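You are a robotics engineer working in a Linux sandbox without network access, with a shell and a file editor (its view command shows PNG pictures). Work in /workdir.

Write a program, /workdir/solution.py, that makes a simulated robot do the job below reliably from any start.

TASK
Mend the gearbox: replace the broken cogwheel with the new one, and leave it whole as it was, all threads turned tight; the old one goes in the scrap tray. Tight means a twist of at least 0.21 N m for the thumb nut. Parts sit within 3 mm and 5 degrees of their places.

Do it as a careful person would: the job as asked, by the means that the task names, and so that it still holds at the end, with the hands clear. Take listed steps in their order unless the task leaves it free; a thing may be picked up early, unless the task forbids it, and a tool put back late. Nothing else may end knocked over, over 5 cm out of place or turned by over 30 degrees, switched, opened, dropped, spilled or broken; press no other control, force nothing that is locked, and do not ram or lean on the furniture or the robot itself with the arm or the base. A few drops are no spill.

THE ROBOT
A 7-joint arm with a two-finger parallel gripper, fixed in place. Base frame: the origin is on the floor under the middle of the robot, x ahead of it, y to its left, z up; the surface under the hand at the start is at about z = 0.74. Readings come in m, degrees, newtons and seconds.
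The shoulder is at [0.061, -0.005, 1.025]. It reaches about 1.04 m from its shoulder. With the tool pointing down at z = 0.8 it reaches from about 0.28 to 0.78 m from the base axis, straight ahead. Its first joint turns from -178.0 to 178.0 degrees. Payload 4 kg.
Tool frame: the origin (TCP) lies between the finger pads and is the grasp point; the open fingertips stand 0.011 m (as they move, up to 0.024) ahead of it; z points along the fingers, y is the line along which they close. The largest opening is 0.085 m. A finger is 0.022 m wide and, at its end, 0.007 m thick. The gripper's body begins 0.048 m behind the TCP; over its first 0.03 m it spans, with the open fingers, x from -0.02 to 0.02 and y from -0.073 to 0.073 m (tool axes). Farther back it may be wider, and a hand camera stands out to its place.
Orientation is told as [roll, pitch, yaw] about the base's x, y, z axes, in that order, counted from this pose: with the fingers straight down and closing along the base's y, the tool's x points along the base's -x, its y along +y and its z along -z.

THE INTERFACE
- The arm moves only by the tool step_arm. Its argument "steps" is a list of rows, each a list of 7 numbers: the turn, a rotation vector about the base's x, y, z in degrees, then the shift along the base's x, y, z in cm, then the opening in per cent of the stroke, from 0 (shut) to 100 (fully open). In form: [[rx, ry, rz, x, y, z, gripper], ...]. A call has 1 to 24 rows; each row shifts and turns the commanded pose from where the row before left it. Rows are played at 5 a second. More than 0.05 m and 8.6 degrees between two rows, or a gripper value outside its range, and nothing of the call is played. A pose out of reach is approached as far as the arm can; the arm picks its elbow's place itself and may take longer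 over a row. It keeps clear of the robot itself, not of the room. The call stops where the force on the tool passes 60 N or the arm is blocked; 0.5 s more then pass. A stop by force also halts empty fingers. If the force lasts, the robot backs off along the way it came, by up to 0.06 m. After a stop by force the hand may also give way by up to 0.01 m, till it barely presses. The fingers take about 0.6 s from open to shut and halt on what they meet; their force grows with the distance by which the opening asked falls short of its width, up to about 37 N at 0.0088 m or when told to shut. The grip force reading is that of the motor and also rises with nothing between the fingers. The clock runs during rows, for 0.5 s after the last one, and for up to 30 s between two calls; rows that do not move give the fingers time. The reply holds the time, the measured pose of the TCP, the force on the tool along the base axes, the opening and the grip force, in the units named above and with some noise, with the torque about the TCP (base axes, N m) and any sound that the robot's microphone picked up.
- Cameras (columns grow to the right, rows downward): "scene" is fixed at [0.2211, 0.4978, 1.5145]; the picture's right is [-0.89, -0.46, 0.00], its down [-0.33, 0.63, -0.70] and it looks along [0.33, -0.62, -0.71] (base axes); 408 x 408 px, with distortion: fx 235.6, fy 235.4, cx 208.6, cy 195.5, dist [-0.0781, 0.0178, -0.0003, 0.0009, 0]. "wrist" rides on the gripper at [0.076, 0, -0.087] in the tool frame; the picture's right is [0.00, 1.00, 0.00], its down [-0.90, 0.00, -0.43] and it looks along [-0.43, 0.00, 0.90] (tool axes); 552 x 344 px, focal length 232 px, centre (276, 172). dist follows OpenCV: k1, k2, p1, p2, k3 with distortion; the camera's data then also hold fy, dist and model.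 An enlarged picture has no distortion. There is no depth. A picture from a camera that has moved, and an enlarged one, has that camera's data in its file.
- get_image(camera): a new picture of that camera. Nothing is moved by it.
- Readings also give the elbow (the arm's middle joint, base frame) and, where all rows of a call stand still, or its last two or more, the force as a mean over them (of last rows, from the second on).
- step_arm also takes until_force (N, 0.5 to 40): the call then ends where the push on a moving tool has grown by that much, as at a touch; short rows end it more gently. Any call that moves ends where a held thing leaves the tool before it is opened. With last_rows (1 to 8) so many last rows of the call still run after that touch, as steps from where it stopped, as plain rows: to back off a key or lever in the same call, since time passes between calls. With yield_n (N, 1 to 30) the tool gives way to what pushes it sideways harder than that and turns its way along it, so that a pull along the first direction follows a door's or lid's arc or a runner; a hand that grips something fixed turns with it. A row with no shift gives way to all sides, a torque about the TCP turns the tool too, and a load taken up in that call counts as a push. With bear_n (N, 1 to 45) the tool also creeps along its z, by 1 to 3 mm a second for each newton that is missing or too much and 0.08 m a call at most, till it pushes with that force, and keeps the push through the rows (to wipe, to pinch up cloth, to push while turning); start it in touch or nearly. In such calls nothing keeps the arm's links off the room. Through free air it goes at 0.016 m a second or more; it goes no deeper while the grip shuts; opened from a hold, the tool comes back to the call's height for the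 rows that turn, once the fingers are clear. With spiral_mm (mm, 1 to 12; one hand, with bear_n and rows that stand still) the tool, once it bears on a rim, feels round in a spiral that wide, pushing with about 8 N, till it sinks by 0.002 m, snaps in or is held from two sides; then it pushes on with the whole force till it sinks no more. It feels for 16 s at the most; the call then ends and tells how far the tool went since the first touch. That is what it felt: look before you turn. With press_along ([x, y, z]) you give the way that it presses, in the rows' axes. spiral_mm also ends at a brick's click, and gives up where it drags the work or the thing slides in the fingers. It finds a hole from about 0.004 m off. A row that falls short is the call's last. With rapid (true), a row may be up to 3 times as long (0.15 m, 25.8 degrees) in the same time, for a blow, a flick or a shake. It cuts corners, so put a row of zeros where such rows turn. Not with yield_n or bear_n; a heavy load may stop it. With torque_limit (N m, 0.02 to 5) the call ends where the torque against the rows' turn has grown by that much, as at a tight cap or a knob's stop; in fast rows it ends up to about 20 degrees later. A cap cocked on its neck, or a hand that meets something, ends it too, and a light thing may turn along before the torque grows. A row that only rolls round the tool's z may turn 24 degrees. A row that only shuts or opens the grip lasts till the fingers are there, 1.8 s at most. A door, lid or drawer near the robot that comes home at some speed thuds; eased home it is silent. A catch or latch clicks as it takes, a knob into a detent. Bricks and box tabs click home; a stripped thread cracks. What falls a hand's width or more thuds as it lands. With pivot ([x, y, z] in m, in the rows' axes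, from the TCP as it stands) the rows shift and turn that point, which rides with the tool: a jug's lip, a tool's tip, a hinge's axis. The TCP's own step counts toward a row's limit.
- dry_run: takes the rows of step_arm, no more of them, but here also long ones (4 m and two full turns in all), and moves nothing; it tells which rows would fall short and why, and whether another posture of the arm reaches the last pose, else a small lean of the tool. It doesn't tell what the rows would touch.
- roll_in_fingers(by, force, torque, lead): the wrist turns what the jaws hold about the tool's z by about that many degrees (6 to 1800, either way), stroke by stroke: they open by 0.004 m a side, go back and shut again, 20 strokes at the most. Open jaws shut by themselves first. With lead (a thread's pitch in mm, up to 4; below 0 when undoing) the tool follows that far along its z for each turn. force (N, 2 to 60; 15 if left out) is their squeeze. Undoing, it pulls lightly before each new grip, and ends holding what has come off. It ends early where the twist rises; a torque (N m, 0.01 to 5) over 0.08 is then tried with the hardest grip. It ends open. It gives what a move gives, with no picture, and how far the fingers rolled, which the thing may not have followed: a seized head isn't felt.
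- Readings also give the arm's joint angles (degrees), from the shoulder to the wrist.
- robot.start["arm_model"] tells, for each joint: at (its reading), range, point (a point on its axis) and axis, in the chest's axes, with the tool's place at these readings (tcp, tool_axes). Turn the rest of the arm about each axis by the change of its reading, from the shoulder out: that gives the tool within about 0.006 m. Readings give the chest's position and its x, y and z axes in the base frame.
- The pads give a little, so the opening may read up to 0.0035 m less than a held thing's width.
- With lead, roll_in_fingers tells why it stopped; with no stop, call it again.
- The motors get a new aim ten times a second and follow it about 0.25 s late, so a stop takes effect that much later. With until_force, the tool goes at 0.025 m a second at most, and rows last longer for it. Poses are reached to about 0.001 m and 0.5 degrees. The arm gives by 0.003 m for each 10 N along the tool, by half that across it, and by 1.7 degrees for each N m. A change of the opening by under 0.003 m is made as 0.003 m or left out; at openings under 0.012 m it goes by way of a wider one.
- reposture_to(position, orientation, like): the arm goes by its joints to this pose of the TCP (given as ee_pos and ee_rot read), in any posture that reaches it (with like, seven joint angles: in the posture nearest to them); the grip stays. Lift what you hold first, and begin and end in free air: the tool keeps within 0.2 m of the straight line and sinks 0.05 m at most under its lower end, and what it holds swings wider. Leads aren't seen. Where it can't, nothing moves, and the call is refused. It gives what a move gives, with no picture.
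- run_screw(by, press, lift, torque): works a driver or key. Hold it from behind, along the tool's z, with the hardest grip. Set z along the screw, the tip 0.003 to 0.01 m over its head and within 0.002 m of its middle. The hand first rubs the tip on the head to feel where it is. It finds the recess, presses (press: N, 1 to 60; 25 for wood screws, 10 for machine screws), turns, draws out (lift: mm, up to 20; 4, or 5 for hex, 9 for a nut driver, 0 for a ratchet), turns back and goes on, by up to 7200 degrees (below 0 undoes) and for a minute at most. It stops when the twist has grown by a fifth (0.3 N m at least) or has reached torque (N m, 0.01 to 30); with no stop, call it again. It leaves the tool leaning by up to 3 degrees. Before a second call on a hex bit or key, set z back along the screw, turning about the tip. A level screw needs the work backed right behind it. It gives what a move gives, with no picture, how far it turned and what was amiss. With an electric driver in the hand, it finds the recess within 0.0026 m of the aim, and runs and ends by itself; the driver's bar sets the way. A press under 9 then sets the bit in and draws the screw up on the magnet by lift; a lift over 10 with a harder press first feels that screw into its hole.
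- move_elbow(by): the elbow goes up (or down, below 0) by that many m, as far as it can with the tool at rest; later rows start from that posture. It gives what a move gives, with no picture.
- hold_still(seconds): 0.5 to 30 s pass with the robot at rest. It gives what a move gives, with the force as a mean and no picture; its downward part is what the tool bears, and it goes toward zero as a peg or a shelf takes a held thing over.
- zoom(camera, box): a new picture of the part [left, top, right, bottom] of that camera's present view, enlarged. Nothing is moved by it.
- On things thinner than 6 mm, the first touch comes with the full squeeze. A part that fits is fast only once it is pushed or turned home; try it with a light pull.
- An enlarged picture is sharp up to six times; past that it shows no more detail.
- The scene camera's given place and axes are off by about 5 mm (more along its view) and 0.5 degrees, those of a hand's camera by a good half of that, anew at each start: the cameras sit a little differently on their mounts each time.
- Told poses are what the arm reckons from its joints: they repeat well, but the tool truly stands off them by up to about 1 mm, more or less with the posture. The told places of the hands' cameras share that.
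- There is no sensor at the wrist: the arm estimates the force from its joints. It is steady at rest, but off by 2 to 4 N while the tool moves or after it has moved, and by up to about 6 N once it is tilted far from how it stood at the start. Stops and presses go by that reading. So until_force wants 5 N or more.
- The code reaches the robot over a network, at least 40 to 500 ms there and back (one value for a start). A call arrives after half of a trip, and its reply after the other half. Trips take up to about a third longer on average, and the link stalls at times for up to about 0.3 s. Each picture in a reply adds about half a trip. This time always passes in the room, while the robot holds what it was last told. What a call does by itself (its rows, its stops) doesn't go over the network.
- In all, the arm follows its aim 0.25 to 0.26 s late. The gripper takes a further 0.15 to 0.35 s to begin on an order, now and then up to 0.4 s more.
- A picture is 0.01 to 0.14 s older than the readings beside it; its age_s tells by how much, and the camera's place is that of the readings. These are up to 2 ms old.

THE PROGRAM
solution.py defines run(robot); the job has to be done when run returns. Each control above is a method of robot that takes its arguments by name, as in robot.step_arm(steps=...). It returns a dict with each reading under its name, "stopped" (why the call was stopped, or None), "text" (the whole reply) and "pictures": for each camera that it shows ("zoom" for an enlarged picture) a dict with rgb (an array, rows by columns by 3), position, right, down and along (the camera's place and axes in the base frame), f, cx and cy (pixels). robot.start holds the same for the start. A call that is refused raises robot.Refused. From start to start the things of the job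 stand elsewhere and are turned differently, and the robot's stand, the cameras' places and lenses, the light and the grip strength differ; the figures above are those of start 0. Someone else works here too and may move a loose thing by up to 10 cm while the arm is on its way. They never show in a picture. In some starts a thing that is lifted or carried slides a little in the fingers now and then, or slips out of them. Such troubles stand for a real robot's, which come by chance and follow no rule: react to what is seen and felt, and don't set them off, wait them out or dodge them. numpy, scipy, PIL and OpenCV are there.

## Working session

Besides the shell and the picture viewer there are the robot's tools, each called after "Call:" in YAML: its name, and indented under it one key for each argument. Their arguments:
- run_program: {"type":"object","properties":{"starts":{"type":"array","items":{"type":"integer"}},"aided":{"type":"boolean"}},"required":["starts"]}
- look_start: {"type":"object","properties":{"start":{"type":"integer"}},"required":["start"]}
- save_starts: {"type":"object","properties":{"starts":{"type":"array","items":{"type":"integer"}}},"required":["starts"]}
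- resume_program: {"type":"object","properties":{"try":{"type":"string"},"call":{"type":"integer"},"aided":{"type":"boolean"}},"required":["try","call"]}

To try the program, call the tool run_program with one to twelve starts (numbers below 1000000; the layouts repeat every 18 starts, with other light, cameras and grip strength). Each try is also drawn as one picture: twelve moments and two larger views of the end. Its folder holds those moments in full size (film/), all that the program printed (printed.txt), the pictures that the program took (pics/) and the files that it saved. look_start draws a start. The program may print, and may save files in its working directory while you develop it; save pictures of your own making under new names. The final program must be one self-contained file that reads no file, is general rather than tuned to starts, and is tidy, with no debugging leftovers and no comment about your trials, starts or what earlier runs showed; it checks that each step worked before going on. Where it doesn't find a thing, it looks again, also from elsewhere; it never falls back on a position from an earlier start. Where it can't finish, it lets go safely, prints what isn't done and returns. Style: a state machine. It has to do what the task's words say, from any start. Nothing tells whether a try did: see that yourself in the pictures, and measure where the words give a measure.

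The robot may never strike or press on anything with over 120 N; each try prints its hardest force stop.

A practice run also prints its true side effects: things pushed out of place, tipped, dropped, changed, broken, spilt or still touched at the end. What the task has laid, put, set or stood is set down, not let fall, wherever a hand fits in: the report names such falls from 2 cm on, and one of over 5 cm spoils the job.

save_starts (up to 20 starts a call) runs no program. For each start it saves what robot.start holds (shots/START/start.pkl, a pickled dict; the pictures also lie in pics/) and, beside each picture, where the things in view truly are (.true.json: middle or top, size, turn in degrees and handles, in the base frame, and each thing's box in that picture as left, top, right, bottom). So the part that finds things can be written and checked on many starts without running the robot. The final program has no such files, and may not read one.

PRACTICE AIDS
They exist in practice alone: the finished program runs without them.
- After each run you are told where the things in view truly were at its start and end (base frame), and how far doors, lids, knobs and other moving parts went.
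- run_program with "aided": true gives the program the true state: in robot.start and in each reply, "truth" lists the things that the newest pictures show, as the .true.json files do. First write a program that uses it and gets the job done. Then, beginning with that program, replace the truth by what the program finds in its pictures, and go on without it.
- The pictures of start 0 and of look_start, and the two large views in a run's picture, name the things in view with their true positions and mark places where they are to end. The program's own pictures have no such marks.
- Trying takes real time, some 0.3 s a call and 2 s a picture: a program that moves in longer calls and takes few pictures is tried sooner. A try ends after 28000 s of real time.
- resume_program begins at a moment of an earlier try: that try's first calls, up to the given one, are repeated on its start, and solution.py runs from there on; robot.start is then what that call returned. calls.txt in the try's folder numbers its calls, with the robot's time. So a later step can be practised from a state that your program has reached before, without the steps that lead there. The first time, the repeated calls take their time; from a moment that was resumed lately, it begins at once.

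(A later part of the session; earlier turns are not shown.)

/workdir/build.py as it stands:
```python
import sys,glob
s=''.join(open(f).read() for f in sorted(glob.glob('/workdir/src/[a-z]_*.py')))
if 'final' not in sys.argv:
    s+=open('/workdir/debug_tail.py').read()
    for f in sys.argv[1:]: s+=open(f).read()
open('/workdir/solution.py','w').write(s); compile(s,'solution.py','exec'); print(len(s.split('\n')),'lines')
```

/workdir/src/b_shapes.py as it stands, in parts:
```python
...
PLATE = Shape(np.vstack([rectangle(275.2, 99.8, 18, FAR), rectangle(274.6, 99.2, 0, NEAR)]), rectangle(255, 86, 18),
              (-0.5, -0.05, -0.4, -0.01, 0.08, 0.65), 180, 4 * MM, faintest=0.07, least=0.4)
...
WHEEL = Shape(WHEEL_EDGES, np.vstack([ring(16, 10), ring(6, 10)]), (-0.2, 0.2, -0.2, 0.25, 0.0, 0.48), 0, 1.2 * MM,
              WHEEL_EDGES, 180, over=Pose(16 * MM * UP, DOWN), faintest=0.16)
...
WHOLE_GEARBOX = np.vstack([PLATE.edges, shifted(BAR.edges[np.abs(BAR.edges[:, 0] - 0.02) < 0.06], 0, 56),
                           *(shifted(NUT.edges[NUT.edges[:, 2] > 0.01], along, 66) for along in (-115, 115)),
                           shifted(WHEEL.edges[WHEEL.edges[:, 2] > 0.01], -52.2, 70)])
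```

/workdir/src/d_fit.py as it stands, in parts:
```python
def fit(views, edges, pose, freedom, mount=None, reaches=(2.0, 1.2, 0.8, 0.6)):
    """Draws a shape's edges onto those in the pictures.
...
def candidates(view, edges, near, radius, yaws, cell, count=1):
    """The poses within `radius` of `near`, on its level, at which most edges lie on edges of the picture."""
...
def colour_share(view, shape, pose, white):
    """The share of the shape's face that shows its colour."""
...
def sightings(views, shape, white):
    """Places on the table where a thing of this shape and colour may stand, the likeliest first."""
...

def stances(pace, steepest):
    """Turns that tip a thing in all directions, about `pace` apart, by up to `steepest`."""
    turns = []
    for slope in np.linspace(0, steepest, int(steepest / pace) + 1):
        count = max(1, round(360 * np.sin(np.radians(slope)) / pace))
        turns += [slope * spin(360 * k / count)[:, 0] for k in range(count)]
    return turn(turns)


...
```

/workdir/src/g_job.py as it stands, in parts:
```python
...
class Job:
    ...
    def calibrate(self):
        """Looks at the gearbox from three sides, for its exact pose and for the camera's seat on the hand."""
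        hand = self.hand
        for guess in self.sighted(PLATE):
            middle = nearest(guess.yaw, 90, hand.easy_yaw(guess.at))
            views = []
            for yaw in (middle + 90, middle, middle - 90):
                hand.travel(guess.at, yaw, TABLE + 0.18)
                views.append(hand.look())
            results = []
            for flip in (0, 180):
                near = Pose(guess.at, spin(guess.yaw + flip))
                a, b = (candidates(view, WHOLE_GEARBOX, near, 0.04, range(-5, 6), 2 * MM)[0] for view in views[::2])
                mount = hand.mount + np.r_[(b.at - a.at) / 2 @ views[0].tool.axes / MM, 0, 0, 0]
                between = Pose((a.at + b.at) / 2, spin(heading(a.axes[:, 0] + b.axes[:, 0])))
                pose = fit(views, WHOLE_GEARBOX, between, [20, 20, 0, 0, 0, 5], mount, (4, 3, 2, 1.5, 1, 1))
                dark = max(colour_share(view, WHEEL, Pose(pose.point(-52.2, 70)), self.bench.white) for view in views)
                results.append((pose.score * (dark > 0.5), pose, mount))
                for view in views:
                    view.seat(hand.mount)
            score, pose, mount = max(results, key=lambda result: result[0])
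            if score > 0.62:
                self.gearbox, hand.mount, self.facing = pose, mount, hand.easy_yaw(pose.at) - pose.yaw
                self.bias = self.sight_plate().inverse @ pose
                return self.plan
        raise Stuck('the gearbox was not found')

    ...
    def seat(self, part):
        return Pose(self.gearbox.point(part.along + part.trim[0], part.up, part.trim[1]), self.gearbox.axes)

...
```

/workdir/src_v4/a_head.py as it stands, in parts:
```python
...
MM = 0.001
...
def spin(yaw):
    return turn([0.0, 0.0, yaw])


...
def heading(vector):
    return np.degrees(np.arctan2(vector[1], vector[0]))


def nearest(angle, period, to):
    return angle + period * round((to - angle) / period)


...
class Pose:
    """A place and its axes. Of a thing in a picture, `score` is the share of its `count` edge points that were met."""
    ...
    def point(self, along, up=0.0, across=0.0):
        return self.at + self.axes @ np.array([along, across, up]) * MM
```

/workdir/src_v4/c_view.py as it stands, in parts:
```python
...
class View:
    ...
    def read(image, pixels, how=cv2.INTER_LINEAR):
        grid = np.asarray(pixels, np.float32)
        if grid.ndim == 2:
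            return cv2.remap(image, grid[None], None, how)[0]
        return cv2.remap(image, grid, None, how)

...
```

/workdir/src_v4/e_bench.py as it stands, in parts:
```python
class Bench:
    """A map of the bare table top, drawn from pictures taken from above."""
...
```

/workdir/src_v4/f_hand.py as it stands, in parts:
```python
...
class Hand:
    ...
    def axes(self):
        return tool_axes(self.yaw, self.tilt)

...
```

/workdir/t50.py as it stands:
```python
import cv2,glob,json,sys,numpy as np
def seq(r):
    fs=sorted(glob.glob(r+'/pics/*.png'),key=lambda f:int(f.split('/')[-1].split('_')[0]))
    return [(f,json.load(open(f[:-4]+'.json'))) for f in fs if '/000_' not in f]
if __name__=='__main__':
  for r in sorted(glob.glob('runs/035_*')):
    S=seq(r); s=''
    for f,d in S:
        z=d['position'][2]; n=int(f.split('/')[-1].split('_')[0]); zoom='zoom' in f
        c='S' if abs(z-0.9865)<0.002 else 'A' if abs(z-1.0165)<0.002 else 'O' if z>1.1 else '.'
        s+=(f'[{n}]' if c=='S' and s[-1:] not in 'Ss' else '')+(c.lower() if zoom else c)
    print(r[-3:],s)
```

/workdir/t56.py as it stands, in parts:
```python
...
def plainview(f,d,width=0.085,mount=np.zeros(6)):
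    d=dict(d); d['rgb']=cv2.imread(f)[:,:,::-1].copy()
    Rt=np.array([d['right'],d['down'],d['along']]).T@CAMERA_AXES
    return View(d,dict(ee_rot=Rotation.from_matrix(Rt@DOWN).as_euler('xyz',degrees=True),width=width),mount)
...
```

View /workdir/v/a.png

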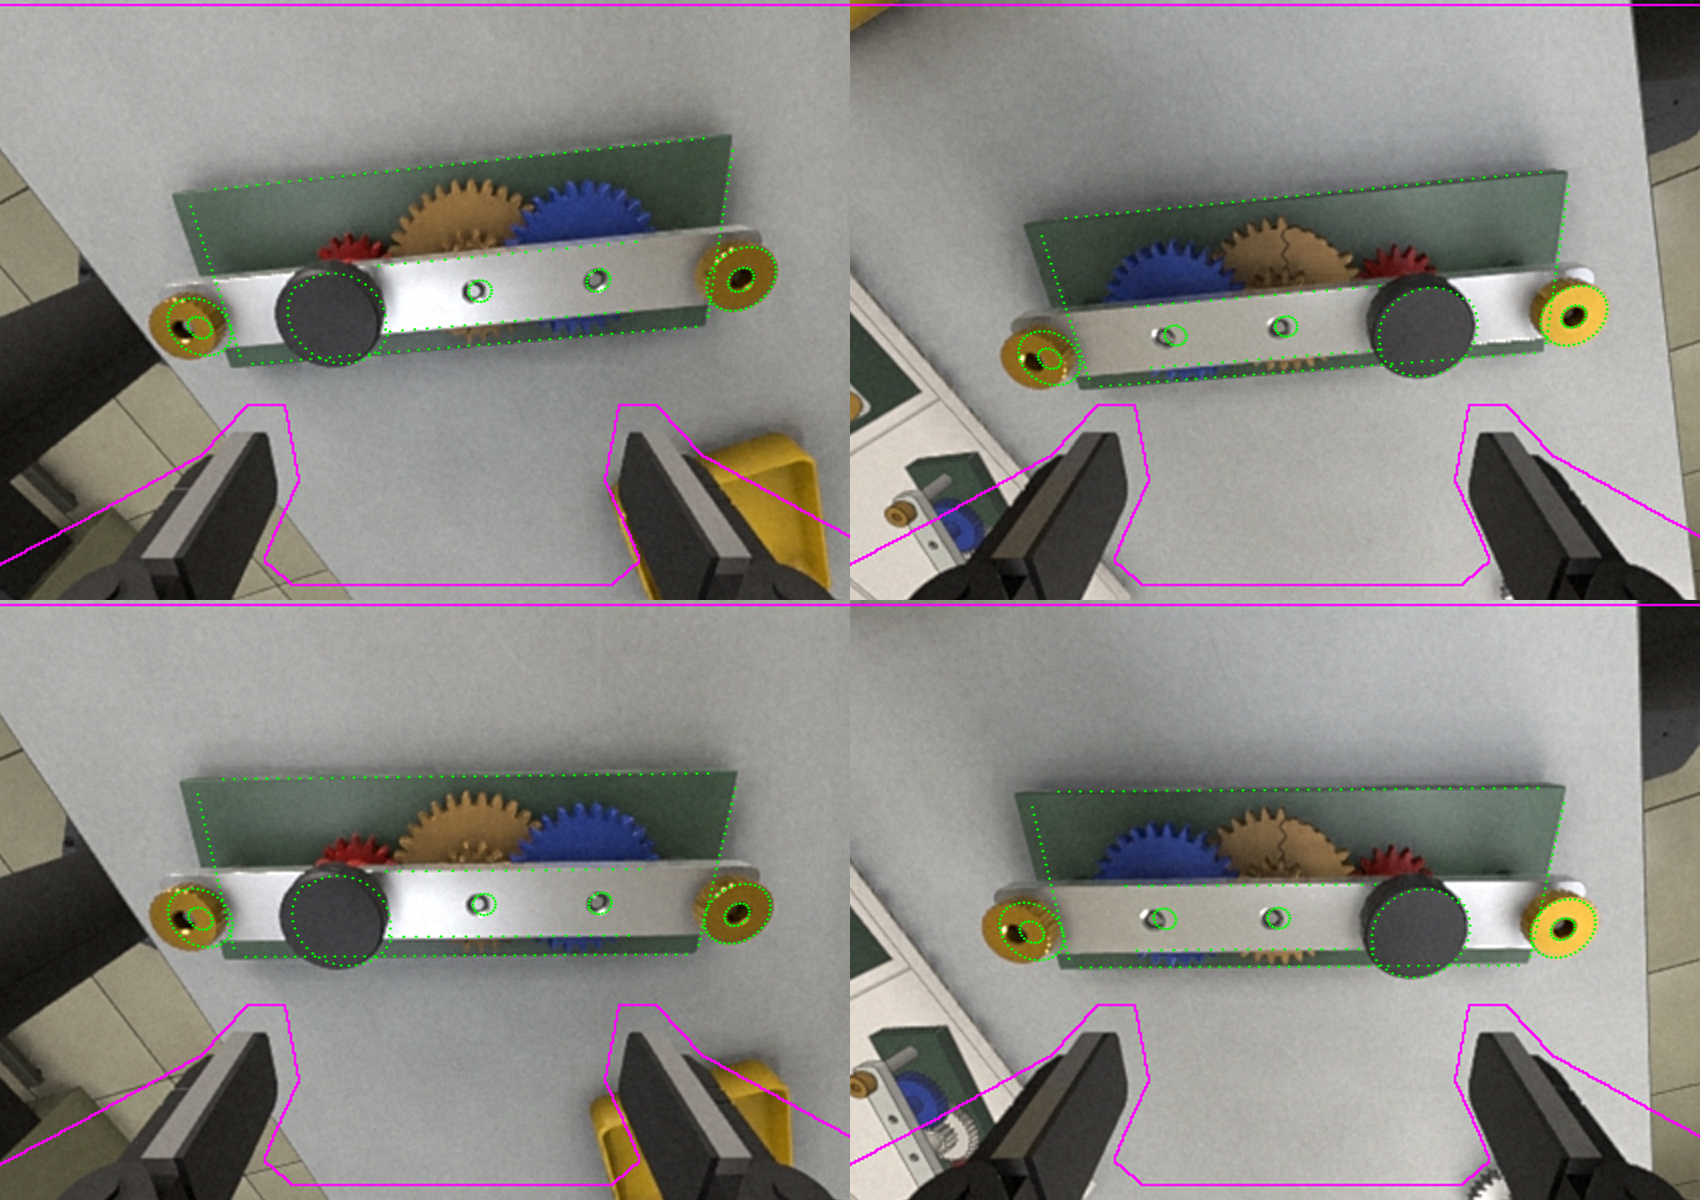

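```bash
cd /workdir && grep -h "gearbox \[" runs/0[123][0-9]_*/log.txt | grep -o "mount \[[^]]*\]" | sort -u | python3 -c "
import sys,ast,numpy as np
M=np.array([ast.literal_eval(l[6:]) for l in sys.stdin]); print(len(M)); print('std',M.std(0).round(2)); print('min',M.min(0)); print('max',M.max(0))"
cat > t57.py <<'E'
exec(open('t56.py').read().split("if __name__")[0])
S=seq('runs/036_start213'); Vs=[plainview(f,d) for f,d in S]; B=Bench(Vs[:4])
for sv,views in ((Vs[:4],Vs[4:7]),(Vs[7:12],Vs[12:15])):
    guess=sightings(sv,PLATE,B.white)[0]
    for dz in (-8,-4,0,4,8,12):
        t=time.time(); m0=np.r_[0,0,dz,0,0,0.]
        for v in views: v.seat(m0)
        near = Pose(guess.at, spin(guess.yaw + 180))
        a, b = (candidates(view, WHOLE_GEARBOX, near, 0.04, range(-5, 6), 2 * MM)[0] for view in views[::2])
        mount = m0+np.r_[(b.at - a.at) / 2 @ views[0].tool.axes / MM, 0, 0, 0]
        between = Pose((a.at + b.at) / 2, spin(heading(a.axes[:, 0] + b.axes[:, 0])))
        pose = fit(views, WHOLE_GEARBOX, between, [20, 20, 0, 0, 0, 5], mount, (4, 3, 2, 1.5, 1, 1))
        print(dz,'cand %.2f %.2f'%(a.score,b.score),pose.at.round(4),round(pose.yaw,1),'score %.2f'%pose.score,mount.round(1),'%.1fs'%(time.time()-t))
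E
python3 t57.py
```

```text
86
std [2.09 1.62 3.04 0.18 0.16 0.04]
min [-3.75 -4.07 -7.01 -0.43 -0.5  -0.11]
max [6.71 5.06 6.94 0.46 0.29 0.1 ]
-8 cand 0.26 0.26 [ 0.6127 -0.0061  0.74  ] -18.8 score 0.25 [ 3.  -5.1 -5.5  0.2 -0.1  0.1] 0.5s
-4 cand 0.28 0.28 [ 0.613  -0.0059  0.74  ] -18.6 score 0.30 [ 0.1 -3.1 -2.8  0.2  0.3  0.1] 0.5s
0 cand 0.33 0.34 [ 0.6128 -0.0067  0.74  ] -18.1 score 0.35 [ 0.4 -0.2  1.4  0.5  0.1  0. ] 0.5s
4 cand 0.38 0.43 [ 0.6127 -0.0069  0.74  ] -18.1 score 0.73 [-1.8  0.8  7.4 -0.1  0.3 -0. ] 0.5s
8 cand 0.42 0.46 [ 0.6127 -0.0069  0.74  ] -18.1 score 0.73 [-1.8  0.8  7.5 -0.1  0.3 -0. ] 0.5s
12 cand 0.37 0.39 [ 0.6127 -0.007   0.74  ] -18.1 score 0.73 [-1.7  0.9  7.5 -0.1  0.2 -0. ] 0.6s
-8 cand 0.24 0.26 [ 0.6122 -0.0059  0.74  ] -18.5 score 0.26 [ 3.1 -4.3 -6.1  0.5  0.   0.1] 0.6s
-4 cand 0.28 0.30 [ 0.6133 -0.0062  0.74  ] -18.6 score 0.30 [ 1.2 -1.5 -2.9  0.4  0.2  0. ] 0.5s
0 cand 0.31 0.34 [ 0.613  -0.0066  0.74  ] -18.4 score 0.35 [-0.9 -0.7  0.6  0.3  0.7  0. ] 0.5s
4 cand 0.39 0.43 [ 0.6127 -0.0069  0.74  ] -18.1 score 0.73 [-1.4  1.   7.4 -0.1  0.2 -0. ] 0.6s
8 cand 0.42 0.47 [ 0.6127 -0.0069  0.74  ] -18.1 score 0.72 [-1.4  1.   7.5 -0.1  0.2 -0. ] 0.5s
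12 cand 0.37 0.40 [ 0.6127 -0.0069  0.74  ] -18.1 score 0.71 [-1.4  1.   7.5 -0.1  0.2 -0. ] 0.6s
```

```bash
cd /workdir && python3 - <<'E'
def sub(p,old,new):
    s=open(p).read(); assert s.count(old)==1,(p,old); open(p,'w').write(s.replace(old,new))
sub('src/g_job.py',"""            results = []
            for flip in (0, 180):
                near = Pose(guess.at, spin(guess.yaw + flip))
                a, b = (candidates(view, WHOLE_GEARBOX, near, 0.04, range(-5, 6), 2 * MM)[0] for view in views[::2])
                mount = hand.mount + np.r_[(b.at - a.at) / 2 @ views[0].tool.axes / MM, 0, 0, 0]
                between = Pose((a.at + b.at) / 2, spin(heading(a.axes[:, 0] + b.axes[:, 0])))
                pose = fit(views, WHOLE_GEARBOX, between, [20, 20, 0, 0, 0, 5], mount, (4, 3, 2, 1.5, 1, 1))
                dark = max(colour_share(view, WHEEL, Pose(pose.point(-52.2, 70)), self.bench.white) for view in views)
                results.append((pose.score * (dark > 0.5), pose, mount))
                for view in views:
                    view.seat(hand.mount)
            score, pose, mount = max(results, key=lambda result: result[0])
            if score > 0.62:
""","""            results = [gearbox_and_mount(views, Pose(guess.at, spin(guess.yaw + flip)), depth, self.bench.white)
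                       for flip in (0, 180) for depth in (0, -4, 4, -8, 8, -12, 12)]
            pose, mount = max(results, key=lambda result: result[0].score)
            if pose.score > 0.55:
""")
sub('src/d_fit.py',"""def stances(pace, steepest):""",'''def gearbox_and_mount(views, near, depth, white):
    """The whole gearbox's pose and the camera's seat, from a guess at how many mm the camera is off along the tool.

    The first view and the last are from opposite sides, so a sideways error of the seat parts what they find.
    """
    mount = np.array([0.0, 0.0, depth, 0.0, 0.0, 0.0])
    for view in views:
        view.seat(mount)
    a, b = (candidates(view, WHOLE_GEARBOX, near, 0.04, range(-7, 8), 2 * MM)[0] for view in (views[0], views[-1]))
    mount[:3] += (b.at - a.at) / 2 @ views[0].tool.axes / MM
    between = Pose((a.at + b.at) / 2, spin(heading(a.axes[:, 0] + b.axes[:, 0])))
    pose = fit(views, WHOLE_GEARBOX, between, [20, 20, 0, 0, 0, 5], mount, (4, 3, 2, 1.5, 1, 1))
    pose.score *= max(colour_share(view, WHEEL, Pose(pose.point(-52.2, 70)), white) for view in views) > 0.5
    return pose, mount


def stances(pace, steepest):''')
E
nproc; cat > t58.py <<'E'
exec(open('t56.py').read().split("if __name__")[0])
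import multiprocessing as mp
cv2.setNumThreads(1)
def best(views,guess,white):
    R=[gearbox_and_mount(views,Pose(guess.at,spin(guess.yaw+f)),d,white) for f in (0,180) for d in (0,-4,4,-8,8,-12,12)]
    return max(R,key=lambda r:r[0].score)
def one(r):
    rng=np.random.default_rng(int(r[-3:])); S=seq(r)[:7]; Vs=[plainview(f,d) for f,d in S]; B=Bench(Vs[:4]); g=sightings(Vs[:4],PLATE,B.white)[0]
    t=time.process_time(); p0,m0=best(Vs[4:7],g,B.white); s=f'{r[-3:]} sight {g.score:.2f} score {p0.score:.2f} {m0.round(1)} {time.process_time()-t:.0f}s |'
    for k in range(2):
        total=np.r_[rng.choice([-1,1],3)*[8,8,12]*rng.uniform(.7,1.1,3),rng.choice([-1,1],3)*0.6]; extra=m0-total
        W=[plainview(f,d) for f,d in S]
        for v in W:
            v.seat(extra); v.told=(v.eye,v.axes); v.seat(np.zeros(6))
        g=sightings(W[:4],PLATE,B.white)
        if not g: s+=' NO SIGHTING'; continue
        p,m=best(W[4:7],g[0],B.white)
        s+=f' z{total[2]:+.0f} g{g[0].score:.2f} s{p.score:.2f} off {np.linalg.norm(p.at-p0.at)*1000:.1f}mm {abs(nearest(p.yaw,360,p0.yaw)-p0.yaw):.2f}deg dm {np.abs(m-total)[:3].max():.1f};'
    return s
if __name__=='__main__':
    with mp.Pool(4) as P:
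        for s in P.imap(one,sorted(glob.glob('runs/03[56]_*'))): print(s,flush=True)
E
OMP_NUM_THREADS=1 OPENBLAS_NUM_THREADS=1 python3 t58.py
```

```text
2
200 sight 0.28 score 0.79 [ 2.2 -1.9 -0.8 -0.3 -0.2  0.1] 8s | z-11 g0.32 s0.79 off 0.0mm 0.68deg dm 1.4; z-10 g0.32 s0.79 off 0.0mm 0.45deg dm 0.8;
201 sight 0.21 score 0.86 [-2.  -3.4  3.1 -0.3  0.   0.1] 8s | z-12 g0.22 s0.86 off 0.1mm 0.72deg dm 1.5; z+11 g0.17 s0.86 off 0.0mm 0.40deg dm 0.7;
202 sight 0.28 score 0.84 [-0.1 -1.8 -4.7  0.2 -0.1  0. ] 8s | z-10 g0.28 s0.84 off 0.1mm 0.74deg dm 1.5; z-10 g0.28 s0.83 off 0.1mm 0.74deg dm 1.4;
203 sight 0.29 score 0.87 [ 0.1 -1.  -0.3  0.   0.2  0. ] 8s | z+10 g0.27 s0.86 off 0.0mm 0.75deg dm 0.9; z+9 g0.27 s0.86 off 0.0mm 0.37deg dm 0.5;
204 sight 0.31 score 0.88 [-2.8 -0.1  1.8 -0.  -0.2 -0. ] 9s | z+8 g0.23 s0.88 off 0.1mm 0.46deg dm 0.2; z-10 g0.38 s0.88 off 0.1mm 0.73deg dm 1.4;
205 sight 0.27 score 0.81 [-1.5 -2.3 -2.8  0.1 -0.3  0.1] 9s | z+10 g0.25 s0.82 off 0.1mm 0.42deg dm 0.7; z+13 g0.20 s0.80 off 0.1mm 0.42deg dm 0.4;
206 sight 0.29 score 0.79 [-2.8 -0.8 -0.1  0.3  0.1  0. ] 9s | z+13 g0.24 s0.79 off 0.0mm 0.41deg dm 0.6; z-12 g0.29 s0.78 off 0.1mm 0.76deg dm 1.4;
207 sight 0.25 score 0.83 [-3.2  2.2  5.3  0.1  0.1 -0.1] 9s | z-12 g0.26 s0.83 off 0.0mm 0.71deg dm 1.3; z-11 g0.28 s0.83 off 0.1mm 0.79deg dm 0.9;
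208 sight 0.22 score 0.77 [ 2.9  1.5  0.  -0.2  0.  -0. ] 10s | z+13 g0.19 s0.77 off 0.0mm 0.70deg dm 1.4; z+11 g0.19 s0.77 off 0.0mm 0.69deg dm 1.3;
209 sight 0.35 score 0.88 [ 0.7 -1.2 -2.5 -0.3 -0.1  0. ] 10s | z+9 g0.26 s0.87 off 0.0mm 0.44deg dm 0.7; z-12 g0.35 s0.87 off 0.0mm 0.72deg dm 1.4;
210 sight 0.22 score 0.81 [-0.8  3.1  1.2  0.2  0.1 -0.1] 10s | z+8 g0.20 s0.82 off 0.0mm 0.72deg dm 1.2; z+10 g0.19 s0.81 off 0.0mm 0.45deg dm 0.1;
211 sight 0.27 score 0.78 [-0.2  0.2  1.6  0.2 -0.  -0. ] 10s | z-10 g0.30 s0.78 off 0.0mm 0.44deg dm 0.1; z+12 g0.21 s0.78 off 0.0mm 0.43deg dm 0.2;
212 sight 0.28 score 0.83 [ 0.4  0.5  2.6  0.2 -0.  -0. ] 8s | z+9 g0.27 s0.82 off 0.0mm 0.39deg dm 0.5; z-12 g0.30 s0.83 off 0.0mm 0.74deg dm 1.5;
213 sight 0.27 score 0.73 [-1.8  0.8  7.5 -0.1  0.3 -0. ] 8s | z-10 g0.32 s0.73 off 0.1mm 0.68deg dm 1.4; z+13 g0.25 s0.74 off 0.1mm 0.73deg dm 0.9;
214 sight 0.33 score 0.85 [ 0.2 -0.6 -1.   0.1 -0.   0. ] 8s | z-11 g0.38 s0.85 off 0.0mm 0.41deg dm 0.4; z+12 g0.31 s0.86 off 0.0mm 0.40deg dm 0.5;
215 sight 0.31 score 0.85 [ 5.  -2.5 -5.5  0.1  0.2  0.1] 8s | z-11 g0.31 s0.85 off 0.0mm 0.37deg dm 0.5; z+10 g0.26 s0.85 off 0.0mm 0.75deg dm 1.0;
216 sight 0.33 score 0.86 [ 1.3 -0.4 -7.1 -0.1 -0.1  0. ] 9s | z-12 g0.34 s0.85 off 0.1mm 0.73deg dm 1.4; z-10 g0.33 s0.85 off 0.1mm 0.45deg dm 0.6;
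217 sight 0.33 score 0.81 [ 0.9  1.1 -0.5  0.  -0.1 -0. ] 9s | z+10 g0.29 s0.81 off 0.1mm 0.76deg dm 1.3; z+13 g0.27 s0.81 off 0.1mm 0.69deg dm 1.3;
218 sight 0.26 score 0.83 [ 3.3 -0.7  4.6  0.1 -0.2  0. ] 9s | z+9 g0.31 s0.83 off 0.0mm 0.42deg dm 0.2; z-12 g0.31 s0.83 off 0.1mm 0.72deg dm 1.3;
219 sight 0.22 score 0.86 [-0.3  0.8 -3.9  0.   0.2 -0. ] 9s | z+9 g0.20 s0.86 off 0.0mm 0.79deg dm 1.0; z+11 g0.19 s0.86 off 0.0mm 0.71deg dm 1.3;
220 sight 0.26 score 0.80 [-0.9  0.1 -0.6 -0.  -0.1  0. ] 9s | z+10 g0.24 s0.80 off 0.0mm 0.78deg dm 0.9; z-10 g0.27 s0.79 off 0.0mm 0.53deg dm 0.7;
221 sight 0.32 score 0.77 [ 2.7 -0.6 -2.3  0.1  0.   0. ] 9s | z-10 g0.35 s0.76 off 0.0mm 0.41deg dm 0.2; z-10 g0.33 s0.77 off 0.0mm 0.42deg dm 0.3;
222 sight 0.29 score 0.79 [ 3.3  1.4  1.7  0.2 -0.1 -0. ] 9s | z-13 g0.34 s0.79 off 0.0mm 0.77deg dm 1.2; z-10 g0.30 s0.80 off 0.0mm 0.42deg dm 0.5;
223 sight 0.25 score 0.78 [ 2.3  0.8  3.1  0.   0.2 -0. ] 9s | z+12 g0.21 s0.78 off 0.0mm 0.40deg dm 0.6; z-8 g0.31 s0.78 off 0.0mm 0.40deg dm 0.6;
```

```bash
cd /workdir && python3 build.py && cat > endpics.py <<'E'
from t50 import *
ims=[]
for r in sys.argv[1:]:
    f=seq(r)[-1][0]; im=cv2.imread(f)[10:190,100:450].copy(); cv2.putText(im,r.split('start')[-1],(4,18),0,0.6,(0,0,255),2); ims.append(im)
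while len(ims)%4: ims.append(ims[0]*0)
cv2.imwrite('v/final.png',np.vstack([np.hstack(ims[i:i+4]) for i in range(0,len(ims),4)]))
E
cat > searches.py <<'E'
from t50 import *
rows=[]
for r in sys.argv[1:]:
    S=seq(r); N=[int(f.split('/')[-1].split('_')[0]) for f,_ in S]; Z=[d['position'][2] for _,d in S]
    for i in range(9,len(S)-5):
        if abs(Z[i-1]-1.0165)<0.002 and all(abs(z-0.9865)<0.012 for z in Z[i:i+3]) and all('zoom' not in f for f,_ in S[i:i+3]):
            row=[]
            for j in (i-3,i-2,i-1,i+1,i+5):
                im=cv2.resize(cv2.imread(S[j][0]),(276,172),interpolation=cv2.INTER_AREA); cv2.putText(im,f"{r.split('start')[-1]}:{N[j]}",(4,14),0,0.5,(0,0,255),1); row.append(im)
            rows.append(np.hstack(row))
cv2.imwrite('v/a.png',np.vstack(rows))
E
python3 endpics.py $(ls -d runs/036_* | grep -v 213); python3 searches.py runs/036_start214 runs/036_start215 runs/036_start220; python3 -c "
import cv2,numpy as np
a=cv2.imread('v/final.png');b=cv2.imread('v/a.png');b=np.pad(b,((0,0),(0,a.shape[1]-b.shape[1]),(0,0)));cv2.imwrite('v/a.png',np.vstack([a,b]))"
```

```text
1705 lines
```

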